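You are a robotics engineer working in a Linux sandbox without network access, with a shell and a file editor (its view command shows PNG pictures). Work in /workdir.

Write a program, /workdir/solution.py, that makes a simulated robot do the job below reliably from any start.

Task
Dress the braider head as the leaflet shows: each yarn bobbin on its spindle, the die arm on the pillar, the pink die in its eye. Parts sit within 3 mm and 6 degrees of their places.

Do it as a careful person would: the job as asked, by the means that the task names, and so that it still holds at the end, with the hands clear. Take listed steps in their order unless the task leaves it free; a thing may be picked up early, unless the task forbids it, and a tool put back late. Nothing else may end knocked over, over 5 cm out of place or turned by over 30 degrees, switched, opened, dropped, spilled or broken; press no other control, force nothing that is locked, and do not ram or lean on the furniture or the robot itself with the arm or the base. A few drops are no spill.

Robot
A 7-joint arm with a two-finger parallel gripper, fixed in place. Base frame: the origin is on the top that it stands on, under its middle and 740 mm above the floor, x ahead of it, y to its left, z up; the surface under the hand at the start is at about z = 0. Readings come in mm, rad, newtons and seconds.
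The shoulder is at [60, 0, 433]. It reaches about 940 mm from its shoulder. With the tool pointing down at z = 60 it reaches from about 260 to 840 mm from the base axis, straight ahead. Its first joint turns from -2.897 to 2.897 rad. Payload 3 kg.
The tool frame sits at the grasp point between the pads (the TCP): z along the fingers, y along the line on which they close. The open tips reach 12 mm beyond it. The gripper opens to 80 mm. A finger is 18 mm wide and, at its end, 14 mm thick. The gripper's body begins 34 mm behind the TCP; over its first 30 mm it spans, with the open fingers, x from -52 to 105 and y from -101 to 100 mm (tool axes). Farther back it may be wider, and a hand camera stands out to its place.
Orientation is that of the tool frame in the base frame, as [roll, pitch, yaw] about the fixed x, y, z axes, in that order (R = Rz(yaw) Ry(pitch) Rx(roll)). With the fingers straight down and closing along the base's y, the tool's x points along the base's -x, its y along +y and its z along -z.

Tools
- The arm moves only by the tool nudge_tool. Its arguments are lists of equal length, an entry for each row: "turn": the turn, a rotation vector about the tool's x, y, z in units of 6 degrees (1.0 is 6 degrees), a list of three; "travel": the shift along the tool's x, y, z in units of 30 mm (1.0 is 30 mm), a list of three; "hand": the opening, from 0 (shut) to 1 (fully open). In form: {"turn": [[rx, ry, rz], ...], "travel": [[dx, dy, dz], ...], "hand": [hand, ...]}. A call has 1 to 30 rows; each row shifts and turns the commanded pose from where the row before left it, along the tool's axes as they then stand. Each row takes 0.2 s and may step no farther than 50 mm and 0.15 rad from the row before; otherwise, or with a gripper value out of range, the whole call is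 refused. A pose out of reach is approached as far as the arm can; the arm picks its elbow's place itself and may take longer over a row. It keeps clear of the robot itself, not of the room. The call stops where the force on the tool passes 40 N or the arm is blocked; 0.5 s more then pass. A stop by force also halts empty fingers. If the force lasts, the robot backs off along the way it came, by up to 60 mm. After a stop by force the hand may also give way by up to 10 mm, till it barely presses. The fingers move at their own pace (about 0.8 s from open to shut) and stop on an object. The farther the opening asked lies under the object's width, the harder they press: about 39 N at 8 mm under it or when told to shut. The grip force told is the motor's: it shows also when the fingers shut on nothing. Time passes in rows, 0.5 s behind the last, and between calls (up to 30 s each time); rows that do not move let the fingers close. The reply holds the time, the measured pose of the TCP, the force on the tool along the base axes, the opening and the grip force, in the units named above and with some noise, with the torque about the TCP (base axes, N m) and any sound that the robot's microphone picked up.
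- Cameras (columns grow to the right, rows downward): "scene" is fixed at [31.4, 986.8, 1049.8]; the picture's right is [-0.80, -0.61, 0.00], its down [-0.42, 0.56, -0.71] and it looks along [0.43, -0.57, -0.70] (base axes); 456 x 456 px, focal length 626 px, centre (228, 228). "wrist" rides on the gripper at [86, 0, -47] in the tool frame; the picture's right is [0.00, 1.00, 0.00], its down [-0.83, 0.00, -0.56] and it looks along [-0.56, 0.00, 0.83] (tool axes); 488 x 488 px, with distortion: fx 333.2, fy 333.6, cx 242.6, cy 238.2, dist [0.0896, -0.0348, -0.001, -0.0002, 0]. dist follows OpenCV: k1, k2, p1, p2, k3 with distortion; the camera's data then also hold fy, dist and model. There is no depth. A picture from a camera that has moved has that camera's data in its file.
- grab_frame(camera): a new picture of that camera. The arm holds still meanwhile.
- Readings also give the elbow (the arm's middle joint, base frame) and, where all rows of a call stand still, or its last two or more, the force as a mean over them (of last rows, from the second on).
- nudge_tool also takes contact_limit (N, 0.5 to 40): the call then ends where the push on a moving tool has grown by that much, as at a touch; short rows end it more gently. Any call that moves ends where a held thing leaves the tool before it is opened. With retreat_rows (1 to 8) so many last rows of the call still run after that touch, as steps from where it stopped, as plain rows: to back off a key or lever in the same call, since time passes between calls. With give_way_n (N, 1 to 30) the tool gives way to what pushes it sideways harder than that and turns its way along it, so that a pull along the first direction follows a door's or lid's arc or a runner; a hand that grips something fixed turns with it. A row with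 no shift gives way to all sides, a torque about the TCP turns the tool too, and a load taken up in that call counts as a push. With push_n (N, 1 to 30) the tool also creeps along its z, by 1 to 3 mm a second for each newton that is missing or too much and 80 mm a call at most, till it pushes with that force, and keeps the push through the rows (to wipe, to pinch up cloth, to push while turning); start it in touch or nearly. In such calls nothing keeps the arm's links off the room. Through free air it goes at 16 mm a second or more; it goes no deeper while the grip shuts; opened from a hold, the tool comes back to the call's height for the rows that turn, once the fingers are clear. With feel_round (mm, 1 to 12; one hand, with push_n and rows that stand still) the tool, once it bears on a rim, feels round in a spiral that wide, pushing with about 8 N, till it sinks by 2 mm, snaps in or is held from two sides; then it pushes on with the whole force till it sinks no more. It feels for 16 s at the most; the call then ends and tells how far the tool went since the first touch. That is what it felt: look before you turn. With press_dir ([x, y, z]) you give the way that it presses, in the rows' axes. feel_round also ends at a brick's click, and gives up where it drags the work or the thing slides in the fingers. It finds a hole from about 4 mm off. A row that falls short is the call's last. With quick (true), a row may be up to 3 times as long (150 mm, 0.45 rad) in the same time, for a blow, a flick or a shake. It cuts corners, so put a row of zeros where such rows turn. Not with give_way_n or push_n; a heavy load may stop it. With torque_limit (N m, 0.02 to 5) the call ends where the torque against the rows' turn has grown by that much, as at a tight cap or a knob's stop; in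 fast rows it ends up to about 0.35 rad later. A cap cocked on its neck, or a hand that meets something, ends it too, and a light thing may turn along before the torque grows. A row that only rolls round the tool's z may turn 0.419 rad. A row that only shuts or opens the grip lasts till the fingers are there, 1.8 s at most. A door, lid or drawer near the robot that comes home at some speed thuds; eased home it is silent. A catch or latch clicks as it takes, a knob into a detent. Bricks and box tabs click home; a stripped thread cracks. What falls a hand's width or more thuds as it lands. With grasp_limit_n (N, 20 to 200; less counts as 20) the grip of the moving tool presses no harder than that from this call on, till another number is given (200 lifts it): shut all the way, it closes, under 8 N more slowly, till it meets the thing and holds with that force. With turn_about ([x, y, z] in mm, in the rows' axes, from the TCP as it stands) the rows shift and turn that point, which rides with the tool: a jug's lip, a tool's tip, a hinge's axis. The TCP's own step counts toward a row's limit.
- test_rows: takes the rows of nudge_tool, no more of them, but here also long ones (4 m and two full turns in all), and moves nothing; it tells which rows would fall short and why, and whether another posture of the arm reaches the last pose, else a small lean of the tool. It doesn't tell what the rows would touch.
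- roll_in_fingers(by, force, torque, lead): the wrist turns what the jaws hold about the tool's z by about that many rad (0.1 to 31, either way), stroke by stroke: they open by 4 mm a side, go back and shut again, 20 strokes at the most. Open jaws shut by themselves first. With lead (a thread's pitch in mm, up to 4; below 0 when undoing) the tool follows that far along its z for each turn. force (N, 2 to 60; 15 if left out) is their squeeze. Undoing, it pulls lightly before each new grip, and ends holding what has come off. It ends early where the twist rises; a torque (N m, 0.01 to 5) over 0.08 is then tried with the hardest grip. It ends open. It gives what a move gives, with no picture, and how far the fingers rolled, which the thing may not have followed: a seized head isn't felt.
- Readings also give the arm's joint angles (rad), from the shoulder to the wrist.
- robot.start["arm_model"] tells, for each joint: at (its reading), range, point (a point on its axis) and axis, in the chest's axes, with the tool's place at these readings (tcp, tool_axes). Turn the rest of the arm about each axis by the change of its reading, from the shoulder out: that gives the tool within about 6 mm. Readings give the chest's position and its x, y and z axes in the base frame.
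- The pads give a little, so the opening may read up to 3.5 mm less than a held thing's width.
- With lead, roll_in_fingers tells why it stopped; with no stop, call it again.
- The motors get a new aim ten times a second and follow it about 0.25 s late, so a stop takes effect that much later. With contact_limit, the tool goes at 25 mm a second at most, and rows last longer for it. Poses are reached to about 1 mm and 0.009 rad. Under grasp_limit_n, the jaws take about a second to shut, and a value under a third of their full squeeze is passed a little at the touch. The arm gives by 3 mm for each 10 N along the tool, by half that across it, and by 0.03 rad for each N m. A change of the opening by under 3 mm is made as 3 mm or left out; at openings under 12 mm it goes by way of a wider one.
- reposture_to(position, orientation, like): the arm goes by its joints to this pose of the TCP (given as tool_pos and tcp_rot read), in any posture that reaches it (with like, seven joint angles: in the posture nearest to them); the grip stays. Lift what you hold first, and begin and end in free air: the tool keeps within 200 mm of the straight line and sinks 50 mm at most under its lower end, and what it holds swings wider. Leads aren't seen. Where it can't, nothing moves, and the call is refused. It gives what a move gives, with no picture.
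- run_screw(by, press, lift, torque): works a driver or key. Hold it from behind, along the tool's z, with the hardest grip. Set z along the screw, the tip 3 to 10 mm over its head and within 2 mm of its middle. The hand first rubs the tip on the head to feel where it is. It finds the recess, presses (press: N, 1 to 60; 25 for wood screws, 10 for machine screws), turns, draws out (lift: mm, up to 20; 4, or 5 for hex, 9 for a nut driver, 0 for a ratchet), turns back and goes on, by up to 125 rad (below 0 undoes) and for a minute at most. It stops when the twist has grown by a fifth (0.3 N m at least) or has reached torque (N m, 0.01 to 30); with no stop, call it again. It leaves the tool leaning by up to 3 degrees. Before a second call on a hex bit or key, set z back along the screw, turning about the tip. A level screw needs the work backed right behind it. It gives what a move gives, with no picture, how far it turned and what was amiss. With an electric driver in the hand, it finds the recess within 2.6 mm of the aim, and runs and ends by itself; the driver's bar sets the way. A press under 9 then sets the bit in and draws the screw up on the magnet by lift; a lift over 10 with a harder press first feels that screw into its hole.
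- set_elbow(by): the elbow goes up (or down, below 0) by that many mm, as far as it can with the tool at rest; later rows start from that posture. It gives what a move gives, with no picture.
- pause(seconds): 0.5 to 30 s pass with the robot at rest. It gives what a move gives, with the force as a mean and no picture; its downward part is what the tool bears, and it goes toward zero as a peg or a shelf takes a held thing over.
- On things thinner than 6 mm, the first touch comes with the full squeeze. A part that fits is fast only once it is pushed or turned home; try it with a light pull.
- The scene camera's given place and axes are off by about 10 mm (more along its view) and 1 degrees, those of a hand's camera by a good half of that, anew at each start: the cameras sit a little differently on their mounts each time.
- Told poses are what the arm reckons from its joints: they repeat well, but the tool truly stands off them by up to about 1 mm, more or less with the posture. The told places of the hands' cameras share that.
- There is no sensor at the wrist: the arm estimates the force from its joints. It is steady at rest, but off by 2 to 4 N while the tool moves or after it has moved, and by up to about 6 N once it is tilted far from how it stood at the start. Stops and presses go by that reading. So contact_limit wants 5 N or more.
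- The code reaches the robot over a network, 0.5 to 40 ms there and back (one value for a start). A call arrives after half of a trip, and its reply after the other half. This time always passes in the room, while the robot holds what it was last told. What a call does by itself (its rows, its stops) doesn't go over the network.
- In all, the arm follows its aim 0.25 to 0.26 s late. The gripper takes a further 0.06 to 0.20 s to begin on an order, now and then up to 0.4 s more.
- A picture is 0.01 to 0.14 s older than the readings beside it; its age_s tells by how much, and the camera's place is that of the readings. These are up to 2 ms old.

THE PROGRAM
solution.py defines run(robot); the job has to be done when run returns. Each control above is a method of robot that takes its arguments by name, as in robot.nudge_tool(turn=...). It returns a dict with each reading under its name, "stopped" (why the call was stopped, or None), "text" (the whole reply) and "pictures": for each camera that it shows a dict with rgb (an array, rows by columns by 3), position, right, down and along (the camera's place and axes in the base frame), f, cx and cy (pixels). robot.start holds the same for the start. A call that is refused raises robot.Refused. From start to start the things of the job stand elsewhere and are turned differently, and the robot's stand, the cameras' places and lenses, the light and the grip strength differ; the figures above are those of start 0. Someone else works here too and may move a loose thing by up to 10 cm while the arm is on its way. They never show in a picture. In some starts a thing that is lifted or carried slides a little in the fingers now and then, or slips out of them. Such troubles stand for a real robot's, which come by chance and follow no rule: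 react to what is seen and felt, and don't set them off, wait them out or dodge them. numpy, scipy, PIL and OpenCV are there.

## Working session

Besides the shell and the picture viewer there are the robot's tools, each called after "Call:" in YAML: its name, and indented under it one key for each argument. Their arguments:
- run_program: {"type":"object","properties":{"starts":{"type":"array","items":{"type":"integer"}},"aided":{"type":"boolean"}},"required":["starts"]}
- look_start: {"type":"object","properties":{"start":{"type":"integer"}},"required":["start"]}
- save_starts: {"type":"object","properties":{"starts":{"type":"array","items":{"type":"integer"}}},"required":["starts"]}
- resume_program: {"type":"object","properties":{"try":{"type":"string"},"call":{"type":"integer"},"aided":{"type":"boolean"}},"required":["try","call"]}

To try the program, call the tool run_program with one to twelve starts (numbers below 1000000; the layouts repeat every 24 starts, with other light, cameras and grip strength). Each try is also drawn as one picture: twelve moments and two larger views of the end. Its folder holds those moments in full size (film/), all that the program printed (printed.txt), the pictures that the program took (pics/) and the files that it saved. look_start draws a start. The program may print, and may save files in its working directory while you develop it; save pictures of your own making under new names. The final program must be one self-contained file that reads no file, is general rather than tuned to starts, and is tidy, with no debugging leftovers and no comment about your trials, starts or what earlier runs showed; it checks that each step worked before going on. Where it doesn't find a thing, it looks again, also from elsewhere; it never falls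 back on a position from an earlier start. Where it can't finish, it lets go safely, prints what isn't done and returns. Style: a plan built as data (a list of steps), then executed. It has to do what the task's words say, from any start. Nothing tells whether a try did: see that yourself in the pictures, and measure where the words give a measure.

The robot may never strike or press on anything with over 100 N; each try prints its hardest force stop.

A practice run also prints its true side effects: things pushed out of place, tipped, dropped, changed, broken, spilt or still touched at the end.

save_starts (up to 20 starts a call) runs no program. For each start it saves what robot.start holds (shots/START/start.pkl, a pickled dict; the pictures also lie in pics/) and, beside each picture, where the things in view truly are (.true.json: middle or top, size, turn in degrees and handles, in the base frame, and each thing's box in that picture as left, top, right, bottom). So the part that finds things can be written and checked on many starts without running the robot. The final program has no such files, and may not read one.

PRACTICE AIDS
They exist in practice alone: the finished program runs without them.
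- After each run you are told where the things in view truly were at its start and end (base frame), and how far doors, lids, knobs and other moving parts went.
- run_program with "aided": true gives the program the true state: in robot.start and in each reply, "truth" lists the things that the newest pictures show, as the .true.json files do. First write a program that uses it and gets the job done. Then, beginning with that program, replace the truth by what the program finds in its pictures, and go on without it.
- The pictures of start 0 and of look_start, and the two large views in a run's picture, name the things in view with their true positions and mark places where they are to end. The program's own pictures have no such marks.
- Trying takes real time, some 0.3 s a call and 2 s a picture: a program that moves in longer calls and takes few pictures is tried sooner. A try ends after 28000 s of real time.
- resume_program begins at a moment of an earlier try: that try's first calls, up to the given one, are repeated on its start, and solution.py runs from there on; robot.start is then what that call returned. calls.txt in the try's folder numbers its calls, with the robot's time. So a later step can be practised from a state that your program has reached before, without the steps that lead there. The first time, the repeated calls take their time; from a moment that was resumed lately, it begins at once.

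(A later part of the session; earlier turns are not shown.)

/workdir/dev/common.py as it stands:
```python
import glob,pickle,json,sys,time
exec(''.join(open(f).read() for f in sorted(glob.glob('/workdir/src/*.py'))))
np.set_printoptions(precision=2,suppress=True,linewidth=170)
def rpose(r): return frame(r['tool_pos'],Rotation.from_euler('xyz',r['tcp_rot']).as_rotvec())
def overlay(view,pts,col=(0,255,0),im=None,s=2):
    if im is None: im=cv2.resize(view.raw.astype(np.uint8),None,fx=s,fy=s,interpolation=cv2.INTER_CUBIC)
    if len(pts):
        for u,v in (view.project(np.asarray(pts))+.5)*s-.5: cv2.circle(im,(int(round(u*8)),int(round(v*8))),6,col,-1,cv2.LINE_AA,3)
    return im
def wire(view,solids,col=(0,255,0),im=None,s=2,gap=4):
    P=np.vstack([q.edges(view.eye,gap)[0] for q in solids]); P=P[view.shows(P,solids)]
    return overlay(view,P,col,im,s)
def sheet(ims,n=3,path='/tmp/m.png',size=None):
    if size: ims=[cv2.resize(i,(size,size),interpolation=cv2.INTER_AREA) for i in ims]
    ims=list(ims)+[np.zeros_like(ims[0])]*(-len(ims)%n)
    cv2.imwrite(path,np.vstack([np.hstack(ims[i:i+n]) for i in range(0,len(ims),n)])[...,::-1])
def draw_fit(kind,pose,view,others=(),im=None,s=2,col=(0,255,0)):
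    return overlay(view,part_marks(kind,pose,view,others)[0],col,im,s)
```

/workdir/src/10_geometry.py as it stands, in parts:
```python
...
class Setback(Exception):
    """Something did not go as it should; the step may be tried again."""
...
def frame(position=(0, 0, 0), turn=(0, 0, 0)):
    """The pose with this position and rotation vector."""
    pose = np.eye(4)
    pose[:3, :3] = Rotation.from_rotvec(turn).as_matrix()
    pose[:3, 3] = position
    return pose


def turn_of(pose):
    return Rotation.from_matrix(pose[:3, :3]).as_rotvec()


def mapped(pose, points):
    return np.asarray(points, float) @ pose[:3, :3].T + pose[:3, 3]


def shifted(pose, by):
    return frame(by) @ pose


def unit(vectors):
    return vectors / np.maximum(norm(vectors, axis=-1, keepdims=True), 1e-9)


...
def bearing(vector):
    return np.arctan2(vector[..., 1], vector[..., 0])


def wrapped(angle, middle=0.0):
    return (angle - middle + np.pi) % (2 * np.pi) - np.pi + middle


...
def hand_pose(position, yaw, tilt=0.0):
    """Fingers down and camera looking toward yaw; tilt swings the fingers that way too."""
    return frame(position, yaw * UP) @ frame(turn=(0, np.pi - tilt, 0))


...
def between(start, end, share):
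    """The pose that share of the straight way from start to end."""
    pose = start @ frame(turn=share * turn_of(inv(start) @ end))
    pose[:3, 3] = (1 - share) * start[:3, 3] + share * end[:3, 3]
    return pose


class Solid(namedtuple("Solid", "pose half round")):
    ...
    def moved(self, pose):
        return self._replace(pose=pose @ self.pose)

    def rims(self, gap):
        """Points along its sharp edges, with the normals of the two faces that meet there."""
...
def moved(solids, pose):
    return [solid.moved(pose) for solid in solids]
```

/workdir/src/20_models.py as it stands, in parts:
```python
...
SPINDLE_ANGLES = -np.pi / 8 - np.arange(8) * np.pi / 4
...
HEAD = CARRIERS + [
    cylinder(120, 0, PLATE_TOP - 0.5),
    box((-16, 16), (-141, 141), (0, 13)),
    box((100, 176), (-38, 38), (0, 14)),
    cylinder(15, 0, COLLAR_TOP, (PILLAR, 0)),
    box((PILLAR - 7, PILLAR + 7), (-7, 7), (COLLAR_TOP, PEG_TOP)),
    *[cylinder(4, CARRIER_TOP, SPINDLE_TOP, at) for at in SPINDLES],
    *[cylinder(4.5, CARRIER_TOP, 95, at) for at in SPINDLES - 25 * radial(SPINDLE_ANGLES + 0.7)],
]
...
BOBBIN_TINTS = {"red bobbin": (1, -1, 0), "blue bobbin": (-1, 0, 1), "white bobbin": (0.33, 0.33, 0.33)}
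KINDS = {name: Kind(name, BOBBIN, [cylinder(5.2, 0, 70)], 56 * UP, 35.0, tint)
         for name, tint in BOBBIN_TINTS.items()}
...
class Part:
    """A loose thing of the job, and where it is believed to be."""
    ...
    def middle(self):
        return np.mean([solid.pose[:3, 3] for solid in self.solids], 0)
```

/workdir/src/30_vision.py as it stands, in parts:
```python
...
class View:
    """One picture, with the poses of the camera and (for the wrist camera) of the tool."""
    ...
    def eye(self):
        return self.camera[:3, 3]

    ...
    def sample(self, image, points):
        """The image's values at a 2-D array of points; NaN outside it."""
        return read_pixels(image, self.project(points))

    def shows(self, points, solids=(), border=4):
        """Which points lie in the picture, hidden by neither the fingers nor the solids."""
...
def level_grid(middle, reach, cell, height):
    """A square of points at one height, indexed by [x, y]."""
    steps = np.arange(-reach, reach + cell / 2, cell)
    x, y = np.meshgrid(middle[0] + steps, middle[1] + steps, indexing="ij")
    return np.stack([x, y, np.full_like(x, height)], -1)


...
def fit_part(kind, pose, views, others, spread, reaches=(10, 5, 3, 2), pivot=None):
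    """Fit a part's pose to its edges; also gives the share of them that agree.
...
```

View /tmp/m.png

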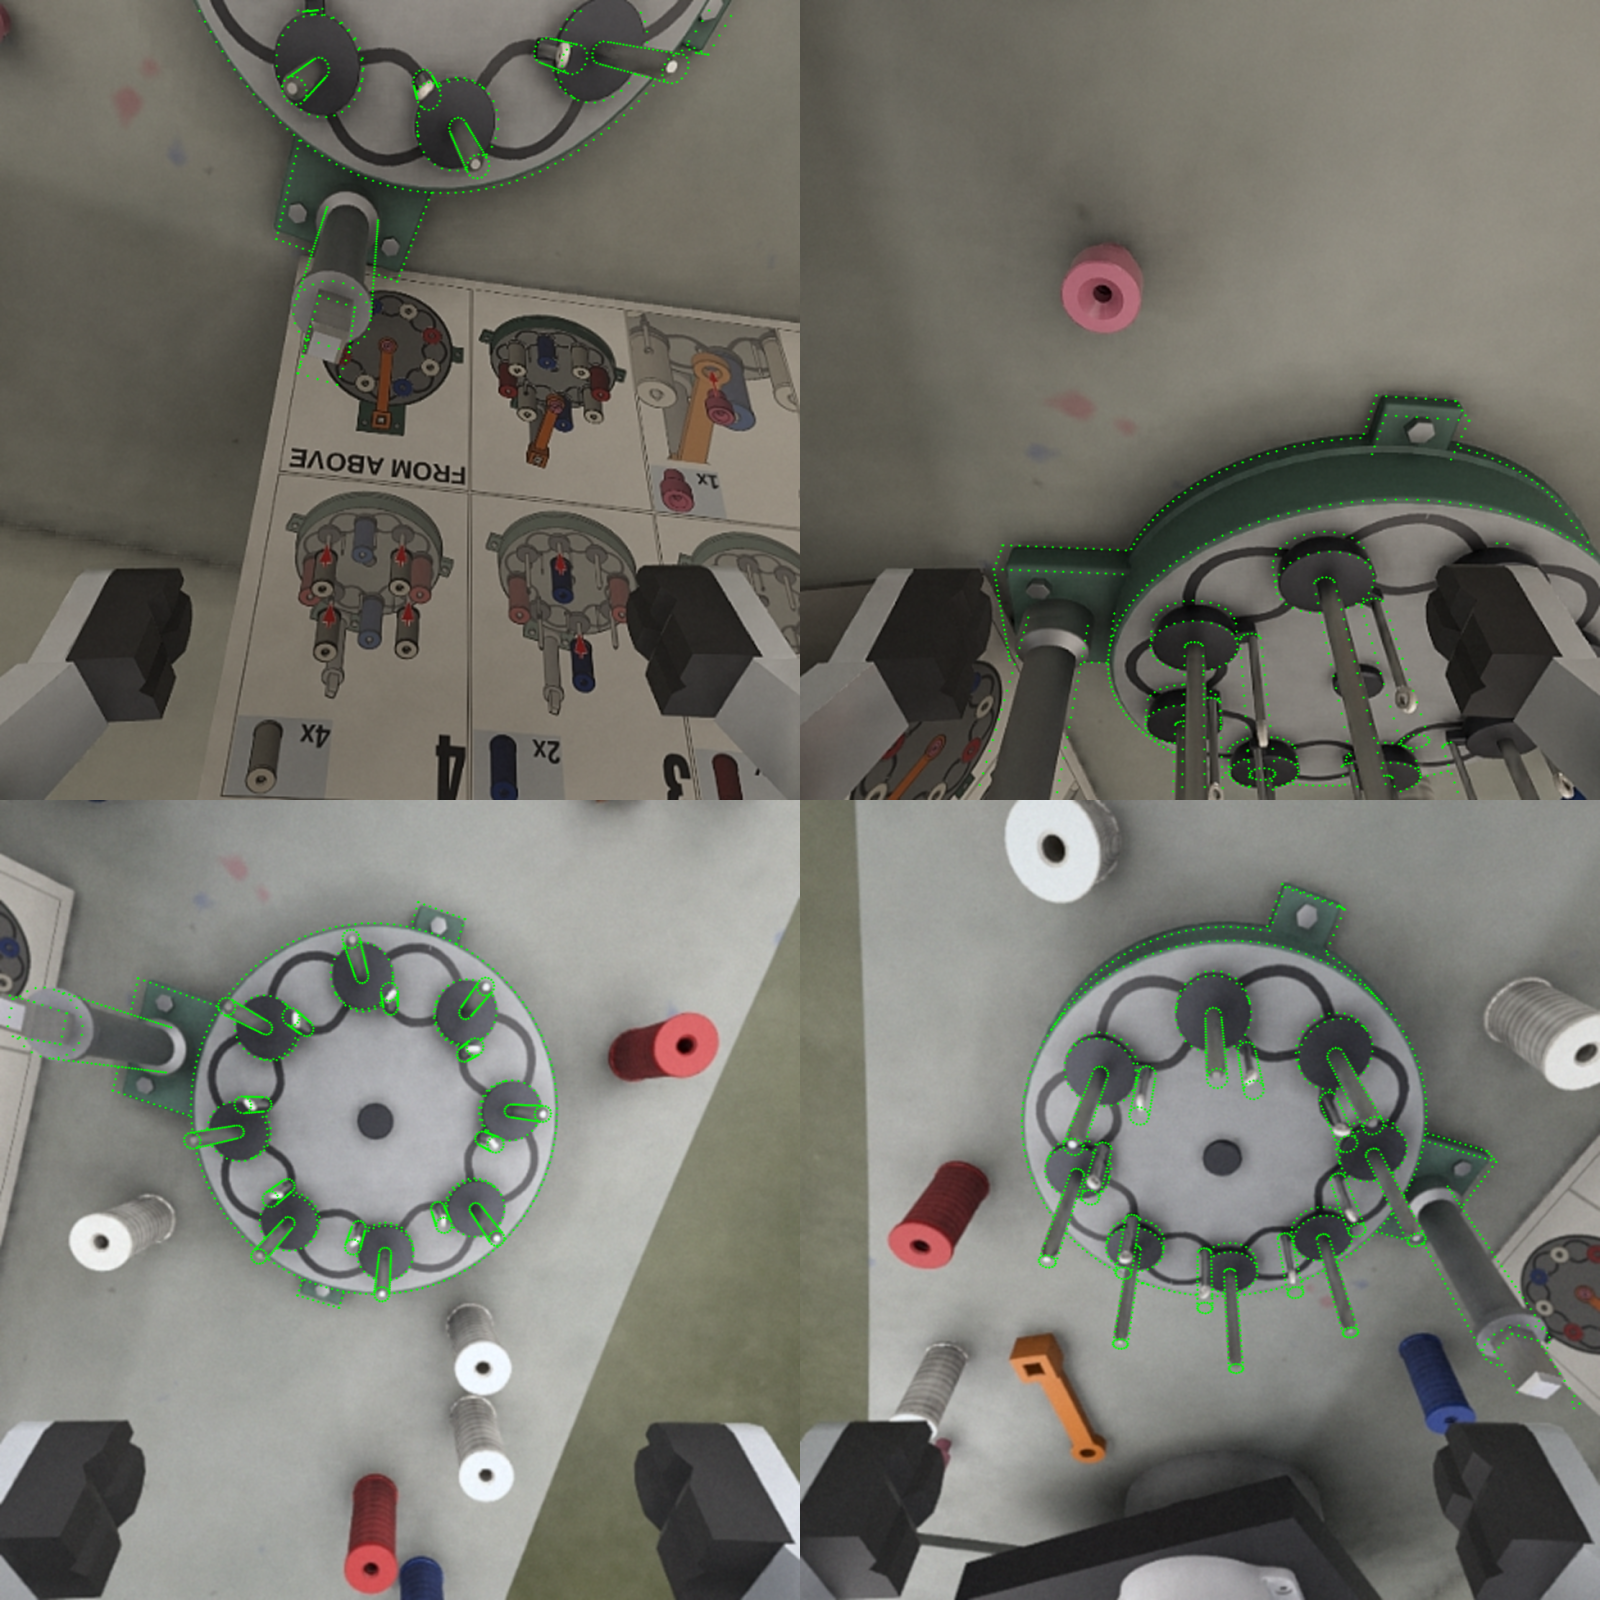

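```bash
cd /workdir && sed -i 's/^PILLAR, COLLAR_TOP, PEG_TOP = .*/PILLAR, COLLAR_TOP, PEG_TOP = 148.0, 136.0, 166.0/; s/cylinder(15, 0, COLLAR_TOP/cylinder(16, 0, COLLAR_TOP/; s/cylinder(4.5, CARRIER_TOP, 95, at)/cylinder(4.5, CARRIER_TOP, 93, at)/' src/20_models.py && cat >> src/30_vision.py <<'E'


def colour_masks(rgb):
    """Where an image has the colour of each kind of part."""
    r, g, b = np.moveaxis(np.nan_to_num(rgb) + 0.02, -1, 0)
    hue = (b - g) / np.maximum(r - g, 0.01)
    return {"red bobbin": (r > 1.7 * g) & (abs(hue) < 0.16),
            "blue bobbin": (b > 1.35 * g) & (b > 1.5 * r),
            "white bobbin": (g > 1.05) & (r < 1.18 * g) & (abs(b / g - 1) < 0.18),
            "die arm": (r > 1.25 * g) & (g > 1.3 * b),
            "die": (r > 1.25 * g) & (hue > 0.12) & (hue < 0.6) & (r > 0.45)}


def local_mean(image, window):
    return cv2.filter2D(image.astype(np.float32), -1, np.float32(window / window.sum()))


def peaks(score, least, apart):
    """Indices of the local maxima above least, best first."""
    score, found = score.copy(), []
    while score.max() > least and len(found) < 8:
        i, j = np.unravel_index(score.argmax(), score.shape)
        found.append((i, j))
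        score[max(i - apart, 0):i + apart, max(j - apart, 0):j + apart] = 0
    return found


def blobs(mask, grid, least, most):
    """The points of each patch of the mask whose area lies between least and most."""
    labels, _ = ndimage.label(ndimage.binary_closing(mask, iterations=2))
    areas = np.bincount(labels.ravel())[1:] * (grid[1, 0, 0] - grid[0, 0, 0]) ** 2
    return [grid[labels == label + 1] for label in np.flatnonzero((areas > least) & (areas < most))]


def resting(kind, turn, middle, yaw):
    """The pose of a part on the bench: turned from upright, then by yaw, and centred on middle."""
    pose = frame(turn=yaw * UP) @ frame(turn=turn)
    points = np.vstack([solid.rims(4)[0] for solid in moved(kind.solids, pose)])
    flat = mapped(frame(turn=-yaw * UP), points)
    centre = mapped(frame(turn=yaw * UP), (flat.min(0) + flat.max(0)) / 2)
    return shifted(pose, (middle[0] - centre[0], middle[1] - centre[1], -points[:, 2].min()))


UPRIGHT, LYING, INVERTED = (0, 0, 0), (0, np.pi / 2, 0), (np.pi, 0, 0)


def spot_parts(view, middle, reach=330):
    """What may be parts, round middle: for each, its kind and the poses that it may have."""
    cell = 1.5
    x, y = np.mgrid[-24:25, -24:25] * cell
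    distance = np.hypot(x, y)
    guesses = []

    grid = level_grid(middle, reach, cell, 70)
    rgb = view.sample(view.rgb, grid)
    shade, masks = np.nan_to_num(rgb.sum(2)), colour_masks(rgb)
    flange = (distance > 8) & (distance < 15)
    bore = 1 - local_mean(shade, distance < 3.5) / (local_mean(shade, flange) + 0.05)
    for name in BOBBIN_TINTS:
        for at in peaks(bore * (local_mean(masks[name], flange) > 0.8), 0.25, 16):
            guesses.append((KINDS[name], [frame(grid[at] * [1, 1, 0])]))

    grid = level_grid(middle, reach, cell, 18)
    masks = colour_masks(view.sample(view.rgb, grid))
    for points in blobs(masks["die arm"], grid, 1500, 7000):
        yaw = bearing(np.linalg.eigh(np.cov(points[:, :2].T))[1][:, 1])
        flat = mapped(frame(turn=-yaw * UP), points)
        centre = mapped(frame(turn=yaw * UP), (flat.min(0) + flat.max(0)) / 2)
        turns = [UPRIGHT, (np.pi / 2, 0, 0), (-np.pi / 2, 0, 0),
                 turn_of(frame(turn=(0, 0.081, 0)) @ frame(turn=INVERTED))]
        guesses.append((KINDS["die arm"], [resting(KINDS["die arm"], turn, centre, yaw + end)
                                           for turn in turns for end in (0, np.pi)]))
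    for points in blobs(masks["die"], grid, 250, 1400):
        stances = [(UPRIGHT, 0), (INVERTED, 0)] + [(LYING, yaw) for yaw in SPINDLE_ANGLES]
        guesses.append((KINDS["die"], [resting(KINDS["die"], turn, points.mean(0), yaw) for turn, yaw in stances]))

    yaws = np.arange(12) * np.pi / 12
    bodies = [(abs(x * np.cos(yaw) + y * np.sin(yaw)) < 33) & (abs(y * np.cos(yaw) - x * np.sin(yaw)) < 14)
              for yaw in yaws]
    for name in BOBBIN_TINTS:
        filled = np.array([local_mean(masks[name], body) for body in bodies])
        for i, j in peaks(ndimage.gaussian_filter(filled.max(0), 2), 0.6, 20):
            yaw = yaws[filled[:, i, j].argmax()]
            guesses.append((KINDS[name], [resting(KINDS[name], LYING, grid[i, j], yaw)]))
    return guesses
E
cat > src/40_robot.py <<'E'


# ---------------------------------------------------------------- the robot

class Kinematics:
    """The arm's joints, for choosing poses and postures that it can take."""

    def __init__(self, start):
        model = start["arm_model"]
        chest = frame(start["chest position"], Rotation.from_matrix(np.transpose(start["chest axes"])).as_rotvec())
        self.at, self.limits = np.array(model["at"]), np.array(model["range"]).T
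        self.points = mapped(chest, model["point"])
        self.axes = unit(np.array(model["axis"]) @ chest[:3, :3].T)
        self.tool = chest @ frame(model["tcp"], Rotation.from_matrix(np.transpose(model["tool_axes"])).as_rotvec())

    def azimuth(self, poses):
        return bearing(poses[..., :3, 3] - self.points[0])

    def twist(self, poses):
        """Roughly the last joint's angle at these poses."""
        return wrapped(self.azimuth(poses) - bearing(poses[..., :3, 1]) + np.pi / 2, self.limits[:, 6].mean())

    def forward(self, angles):
        """Tool poses, and a point and the axis of each joint, for rows of joint angles."""
        chain = np.tile(np.eye(4), (len(angles), 1, 1))
        points, axes = [], []
        for point, axis, change in zip(self.points, self.axes, (angles - self.at).T):
            points.append(chain[:, :3, :3] @ point + chain[:, :3, 3])
            axes.append(chain[:, :3, :3] @ axis)
            link = np.tile(np.eye(4), (len(angles), 1, 1))
            link[:, :3, :3] = Rotation.from_rotvec(change[:, None] * axis).as_matrix()
            link[:, :3, 3] = point - link[:, :3, :3] @ point
            chain = chain @ link
        return chain @ self.tool, np.stack(points, 1), np.stack(axes, 1)

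    def solve(self, poses):
        """Joint angles with the elbow straight up, the joints' places, and a strain (infinite out of reach)."""
        poses = np.array(poses)
        angles = np.tile([0, 0.4, 0, 1.8, 0, 1.0, 0], (len(poses), 1))
        angles[:, 0], angles[:, 6] = self.azimuth(poses), self.twist(poses)
        free = [0, 1, 3, 4, 5, 6]
        for _ in range(30):
            tools, points, axes = self.forward(angles)
            turn = Rotation.from_matrix(poses[:, :3, :3] @ tools[:, :3, :3].transpose(0, 2, 1)).as_rotvec()
            miss = np.hstack([(poses - tools)[:, :3, 3] / 300, turn])
            slopes = np.concatenate([np.cross(axes, tools[:, None, :3, 3] - points) / 300, axes], 2)[:, free]
            step = np.linalg.solve(slopes @ slopes.transpose(0, 2, 1) + 2e-3 * np.eye(6), slopes @ miss[..., None])
            angles[:, free] += step[..., 0] / np.maximum(1, abs(step).max(1) / 0.4)
            angles = np.clip(angles, self.limits[0] + 0.06, self.limits[1] - 0.06)
        to_limit = np.minimum(angles - self.limits[0], self.limits[1] - angles)
        strain = (4 * np.maximum(0.45 - to_limit, 0).sum(1) + np.maximum(abs(angles[:, 4]) - 0.6, 0)
                  + 3 * np.maximum(0.7 - angles[:, 3], 0) + 3 * np.maximum(-0.6 - angles[:, 1], 0))
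        return angles, points, np.where(norm(miss, axis=1) < 3e-3, strain, np.inf)


class Arm:
    """Moves the tool through poses in the base frame, and keeps track of what it was told."""

    def __init__(self, robot):
        self.robot, self.reading = robot, robot.start
        self.aim, self.readings_since_reset = self.pose, 1
        self.jaws = 1.0

    @property
    def pose(self):
        return frame(self.reading["tool_pos"], Rotation.from_euler("xyz", self.reading["tcp_rot"]).as_rotvec())

    @property
    def opening(self):
        return self.reading["opening"]

    def arrived(self, reading, aim):
        """Note a reply; true if the tool got to the aim. The aim is averaged toward the poses that are read."""
        self.reading = reading
        miss = inv(aim) @ self.pose
        there = not reading["stopped"] and norm(miss[:3, 3]) < 3 and norm(turn_of(miss)) < 0.03
        self.readings_since_reset = min(self.readings_since_reset + 1, 5) if there else 1
        self.aim = between(aim, self.pose, 1 / self.readings_since_reset)
        return there

    def rows(self, poses):
        steps = [inv(before) @ after for before, after in zip([self.aim] + poses, poses)]
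        return {"turn": [(turn_of(step) / np.radians(6)).tolist() for step in steps],
                "travel": [(step[:3, 3] / 30).tolist() for step in steps],
                "hand": [self.jaws] * len(steps)}

    def reaches(self, path):
        """Whether the arm can follow the path from its present posture."""
        picked = [path[i] for i in np.unique(np.linspace(0, len(path) - 1, 30).round().astype(int))]
        try:
            return "would fall short" not in self.robot.test_rows(**self.rows(picked))["text"]
        except self.robot.Refused:
            return False

    def follow(self, path, speed=200, **options):
        """Go through the poses, easing in and out, at up to speed mm/s; false if stopped or short."""
        path = [self.aim] + list(path)
        lengths = [max(norm((after - before)[:3, 3]), 330 * norm(turn_of(inv(before) @ after)), 1e-6)
                   for before, after in zip(path, path[1:])]
        marks = np.r_[0, np.cumsum(lengths)]
        pace = np.minimum(np.arange(1, 2 + marks[-1] / (0.2 * speed)) / 2, 1)
        pace = np.r_[pace, 0.5]
        at = np.interp(np.cumsum(pace) / pace.sum() * marks[-1], marks, np.arange(len(path)))
        legs = np.minimum(at.astype(int), len(path) - 2)
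        poses = [between(path[leg], path[leg + 1], share) for leg, share in zip(legs, at - legs)] + [path[-1]]
        for batch in np.array_split(np.arange(len(poses)), -(-len(poses) // 30)):
            batch = [poses[i] for i in batch]
            if not self.arrived(self.robot.nudge_tool(**self.rows(batch), **options), batch[-1]):
                return False
        return True

    def go(self, path, speed=200, **options):
        if not self.follow(path, speed, **options):
            raise Setback(self.reading["stopped"] or "the arm fell short of its aim")

    def swing(self, pose, angles):
        """Go by the joints to a pose in free air, in the posture nearest to the angles."""
        try:
            reading = self.robot.reposture_to(
                position=pose[:3, 3].tolist(), like=angles.tolist(),
                orientation=Rotation.from_matrix(pose[:3, :3]).as_euler("xyz").tolist())
        except self.robot.Refused:
            return False
        self.readings_since_reset = 1
        return self.arrived(reading, pose) and self.follow([self.aim])

    def set_jaws(self, opening):
        self.jaws = float(np.clip(opening / 80, 0, 1))
        self.reading = self.robot.nudge_tool(**self.rows([self.aim]))
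        self.reading = self.robot.nudge_tool(**self.rows([self.aim] * 2))

    def feel_in(self, radius, force):
        """Press straight down and feel round for the hole."""
        reading = self.robot.nudge_tool(**self.rows([self.aim] * 3), push_n=force, feel_round=radius,
                                        press_dir=(-UP @ self.aim[:3, :3]).tolist())
        self.reading, self.readings_since_reset = reading, 1
        self.aim = self.pose
E
cat > /tmp/a.py <<'E'
exec(open('dev/common.py').read())
C=pickle.load(open('dev/cal2.pkl','rb'))
def views(i):
    F=pickle.load(open(f'runs/005_start{i}/frames.pkl' if i!=1 else 'runs/004_start1/frames.pkl','rb'))
    h,m,g=C[i]
    return h,[View(f['pic'],rpose(f['r'])@m,rpose(f['r']),f['r']['opening'],grey=g) for f in F]
import collections
res=collections.defaultdict(list)
for i in (0,3,4,7,8,10):
    h,V=views(i)
    T=json.load(open(f'shots/{i}/pics/000_scene.true.json'))['things']
    for k,v in enumerate(V):
        t=time.time(); G=spot_parts(v,h[:3,3]); known=moved(HEAD,h)
        for kind,poses in G:
            P=Part(kind,poses[0])
            if not v.shows(P.middle[None],known)[0]: continue
            fits=[fit_part(kind,p,[v],known,[5,5,.3,.005,.005,.15]) for p in poses]
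            j=int(np.argmax([f[1] for f in fits])); p,q=fits[j]
            c=mapped(p,(74.5,0,12)) if kind.name=='die arm' else mapped(p,(0,0,35 if 'bob' in kind.name else 14))
            d=min(np.linalg.norm(np.array(x['centre'])-c) for x in T if kind.name.split()[-1]==x['name'].split()[-1]) if any(kind.name.split()[-1]==x['name'].split()[-1] for x in T) else -1
            res[kind.name,abs(p[2,2])>.9,d<5].append((round(q,2),round(d,1)))
            if d>=5 and q>.3 or d<5 and q<.45: print(i,k,kind.name,j,c,round(q,2),round(d,1))
            if q>.4: known+=Part(kind,p).solids
    print(i,time.time()-t)
for k,v in sorted(res.items()): v=np.array(v); print(k,len(v),np.percentile(v[:,0],[0,10,50,100]),np.percentile(v[:,1],[50,100]))
s=pickle.load(open('shots/3/start.pkl','rb')); K=Kinematics(s); print(K.forward(np.array([s['joint angles']]))[0][0]-rpose(s))
t=time.time(); a=K.solve([hand_pose((500,y,100),w,tl) for y in (-300,0,300) for w in np.arange(24)*np.pi/12 for tl in (-.5,0,.5)]); print(time.time()-t,np.isfinite(a[2]).mean())
E
python3 /tmp/a.py
```

```text
0 0 die arm 1 [312.71 -24.08  12.  ] 0.51 24.2
0 1 die arm 6 [313.09 -27.82   7.33] 0.43 21.1
0 1 blue bobbin 0 [596.84 293.72  17.7 ] 0.37 18.2
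0 2 blue bobbin 0 [604.49 289.13  17.71] 0.38 21.4
0 2 white bobbin 0 [ 728.82 -139.49   17.71] 0.45 260.5
0 2 white bobbin 0 [ 665.   -160.51   17.75] 0.39 266.4
0 4 die arm 0 [316.49   0.51  12.  ] 0.37 49.1
0 4 blue bobbin 0 [291.55 474.1   17.62] 0.39 147.8
0 4 blue bobbin 0 [556.92 471.74  17.77] 0.39 161.4
0 5 die arm 1 [312.91 -23.43  12.01] 0.44 24.9
0 5 blue bobbin 0 [599.66 299.67  17.7 ] 0.31 20.8
0 6 die arm 0 [317.13   0.87  12.  ] 0.4 49.5
0 7 die arm 6 [317.17 -24.64   7.32] 0.58 25.2
0 9 die arm 6 [309.56 -37.6    7.32] 0.54 11.4
0 9 white bobbin 0 [712.78 -50.57  17.7 ] 0.35 172.6
0 9 white bobbin 0 [640.09 -66.04  17.71] 0.31 170.9
0 0.962691068649292
3 0 die arm 7 [  60.01 -313.07    7.32] 0.4 30.1
3 0 red bobbin 0 [ 330.29 -135.41   17.69] 0.38 17.7
3 1 die arm 7 [  78.84 -265.88    7.33] 0.82 22.7
3 3 blue bobbin 0 [ 473.53 -677.67   35.  ] 0.33 23.8
3 4 white bobbin 0 [239.95 -94.18  17.7 ] 0.44 51.1
3 5 die arm 7 [  71.86 -279.58    7.33] 0.87 8.7
3 6 red bobbin 0 [ 328.91 -134.22   17.7 ] 0.38 18.0
3 7 die arm 6 [  87.24 -251.05    7.31] 0.39 39.5
3 7 die 0 [267.94 -65.12  14.01] 0.35 13.4
3 9 blue bobbin 0 [ 473.44 -677.71   35.01] 0.35 23.8
3 9 die arm 1 [  56.55 -310.48   12.  ] 0.35 28.1
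3 0.7913382053375244
4 0 red bobbin 0 [711.   121.27  35.01] 0.98 8.3
4 0 white bobbin 0 [440.35 320.27  35.01] 0.52 6.9
4 0 white bobbin 0 [671.94 244.18  35.01] 0.6 6.9
4 0 white bobbin 0 [617.76 312.42  35.01] 0.66 7.6
4 0 white bobbin 0 [805.47 125.11  35.01] 0.66 11.1
4 0 die arm 0 [369.28   9.74  12.01] 0.4 29.3
4 0 die 0 [359.17 146.62  14.  ] 0.82 5.4
4 0 die 1 [788.39 -52.54  13.99] 0.4 475.6
4 0 red bobbin 0 [287.07 115.9   17.7 ] 0.33 19.5
4 0 blue bobbin 0 [842.21 208.23  17.71] 0.35 45.7
4 0 blue bobbin 0 [820.41 205.1   17.73] 0.55 28.2
4 1 red bobbin 0 [294.43 116.02  35.01] 0.86 8.7
4 1 red bobbin 0 [712.11 121.61  35.02] 0.95 8.9
4 1 white bobbin 0 [617.26 312.7   35.01] 0.61 8.2
4 1 die arm 6 [348.01   5.63   7.31] 0.57 10.3
4 1 die 0 [359.73 146.92  14.  ] 0.76 5.1
4 2 red bobbin 0 [293.22 116.47  35.  ] 0.85 7.8
4 2 red bobbin 0 [710.15 123.38  35.01] 0.92 10.4
4 2 die arm 0 [346.14   2.93  12.03] 0.83 9.4
4 2 die arm 7 [798.83 -94.75   7.32] 0.37 470.7
4 2 die 2 [805.82 -86.34  11.98] 0.32 506.4
4 3 red bobbin 0 [711.82 122.36  35.01] 0.95 9.5
4 3 blue bobbin 0 [802.03 202.42  35.01] 0.95 12.6
4 3 white bobbin 0 [439.24 319.33  35.02] 0.57 8.2
4 3 white bobbin 0 [670.94 245.04  35.01] 0.61 8.1
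4 3 white bobbin 0 [616.04 312.47  35.02] 0.58 9.1
4 3 white bobbin 0 [808.06 126.47  35.01] 0.63 12.8
4 3 die 0 [359.02 146.94  14.  ] 0.94 5.1
4 3 die 4 [823.02 -47.19  12.  ] 0.41 505.0
4 4 red bobbin 0 [294.59 115.24  35.  ] 0.89 9.5
4 4 white bobbin 0 [671.95 246.1   35.02] 0.58 8.7
4 4 white bobbin 0 [617.52 314.63  35.01] 0.56 9.3
4 4 white bobbin 0 [439.79 320.71  35.02] 0.64 7.3
4 4 die arm 0 [369.37   9.46  12.  ] 0.38 29.4
4 4 die 0 [359.49 146.83  13.99] 0.9 5.2
4 4 blue bobbin 0 [344.05 453.99  17.77] 0.42 168.3
4 5 red bobbin 0 [293.2  115.7   35.02] 0.92 8.6
4 5 white bobbin 0 [441.22 320.38  35.01] 0.49 6.0
4 5 white bobbin 0 [617.2  312.23  35.01] 0.51 8.0
4 5 white bobbin 0 [671.47 244.08  35.01] 0.61 7.0
4 5 die arm 1 [356.73   6.09  12.01] 0.4 17.2
4 5 die 0 [359.5  146.74  14.  ] 0.74 5.3
4 6 red bobbin 0 [293.19 116.29  35.01] 0.95 8.0
4 6 white bobbin 0 [440.78 319.84  35.01] 0.52 6.6
4 6 die arm 0 [345.68   3.63  12.01] 0.81 8.5
4 7 red bobbin 0 [293.41 115.85  35.01] 0.96 8.5
4 7 white bobbin 0 [440.35 320.63  35.03] 0.57 6.8
4 7 die arm 0 [346.98   4.64  12.02] 0.75 8.8
4 8 red bobbin 0 [711.   119.82  35.01] 0.96 6.9
4 8 red bobbin 0 [293.52 114.52  35.  ] 0.95 9.8
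4 8 white bobbin 0 [671.7  243.18  35.01] 0.55 6.1
4 8 white bobbin 0 [440.57 319.26  35.  ] 0.53 7.0
4 8 white bobbin 0 [617.54 311.54  35.01] 0.59 7.4
4 8 die arm 0 [346.19   3.06  11.98] 0.86 9.3
4 8 die 0 [359.18 145.64  14.  ] 0.92 6.4
4 8 blue bobbin 0 [213.2  278.12  17.7 ] 0.6 24.8
4 9 red bobbin 0 [293.98 115.81  35.01] 0.83 8.7
4 9 red bobbin 0 [712.78 121.97  35.  ] 0.99 9.4
4 9 blue bobbin 0 [227.88 265.87  35.01] 0.86 11.6
4 9 blue bobbin 0 [803.51 201.83  35.  ] 0.98 11.8
4 9 white bobbin 0 [440.5  320.07  35.01] 0.61 6.8
4 9 white bobbin 0 [617.74 312.9   35.  ] 0.69 8.0
4 9 white bobbin 0 [672.63 245.07  35.01] 0.59 7.5
4 9 white bobbin 0 [808.66 126.1   35.01] 0.66 12.6
4 9 die arm 0 [369.25   9.56  12.  ] 0.44 29.3
4 9 die 1 [ 828.15 -111.8    14.  ] 0.49 538.2
4 1.1012394428253174
7 1 die arm 1 [238.95 308.76  12.  ] 0.56 56.0
7 2 white bobbin 0 [708.8  -39.55  17.7 ] 0.32 264.5
7 2 white bobbin 0 [609.22  81.24  17.7 ] 0.37 120.5
7 3 die arm 0 [226.76 314.78  12.01] 0.34 42.4
7 3 blue bobbin 0 [417.28 601.67  17.75] 0.44 174.5
7 4 red bobbin 0 [421.77 404.22  35.02] 0.38 24.5
7 6 die arm 6 [200.08 330.7    7.31] 0.61 12.3
7 8 red bobbin 0 [418.94 403.58  35.  ] 0.33 24.6
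7 9 red bobbin 0 [404.32 406.62  35.  ] 0.3 24.4
7 0.9038066864013672
8 3 blue bobbin 0 [ 739.6  -319.1    35.12] 0.89 6.7
8 5 die arm 6 [ 167.07 -176.72    7.32] 0.4 28.7
8 6 die arm 7 [ 171.07 -170.85    7.32] 0.39 35.7
8 8 blue bobbin 0 [352.43 -63.27  34.98] 0.41 32.6
8 9 blue bobbin 0 [ 741.65 -320.01   35.1 ] 0.95 5.3
8 0.3794066905975342
10 3 blue bobbin 0 [ 763.88 -336.47   35.  ] 0.36 24.9
10 4 red bobbin 0 [476.66 -43.24  17.71] 0.36 22.4
10 4 blue bobbin 0 [754.59 -81.15  17.76] 0.38 185.8
10 5 white bobbin 0 [450.39  44.37  17.69] 0.35 82.6
10 6 die arm 7 [277.4   32.27   7.34] 0.41 36.4
10 8 die arm 0 [264.56  38.92  12.01] 0.39 21.7
10 8 red bobbin 0 [ 720.55 -345.97   17.71] 0.43 23.4
10 8 blue bobbin 0 [ 165.15 -272.5    17.7 ] 0.4 17.4
10 0.3660571575164795
('blue bobbin', np.False_, np.False_) 53 [0.   0.   0.23 0.6 ] [156.4 293.5]
('blue bobbin', np.True_, np.False_) 59 [0.   0.11 0.18 0.98] [ 24.9 149.5]
('blue bobbin', np.True_, np.True_) 45 [0.69 0.8  0.89 1.  ] [1.5 3.2]
('die', np.False_, np.False_) 2 [0.32 0.33 0.36 0.41] [505.7 506.4]
('die', np.True_, np.False_) 9 [0.35 0.39 0.76 0.94] [  5.4 538.2]
('die', np.True_, np.True_) 22 [0.76 0.81 0.92 1.  ] [1.05 5.  ]
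('die arm', np.True_, np.False_) 33 [0.   0.28 0.4  0.87] [ 28.7 470.7]
('die arm', np.True_, np.True_) 15 [0.71 0.76 0.85 0.95] [2.1 3.8]
('red bobbin', np.False_, np.False_) 12 [0.   0.18 0.29 0.43] [21.6 48.9]
('red bobbin', np.True_, np.False_) 62 [0.09 0.12 0.19 0.99] [24.4 98.9]
('red bobbin', np.True_, np.True_) 45 [0.76 0.83 0.94 1.  ] [1.4 3.5]
('white bobbin', np.False_, np.False_) 146 [0.   0.   0.   0.45] [111.9 305.3]
('white bobbin', np.True_, np.False_) 25 [0.   0.51 0.59 0.69] [ 7.6 28.3]
('white bobbin', np.True_, np.True_) 84 [0.5  0.58 0.71 0.93] [1.6 3.7]
[[ 0.    0.   -0.   -0.51]
 [ 0.    0.    0.   -0.56]
 [ 0.    0.   -0.    0.06]
 [ 0.    0.    0.    0.  ]]
0.025949716567993164 0.8055555555555556
```

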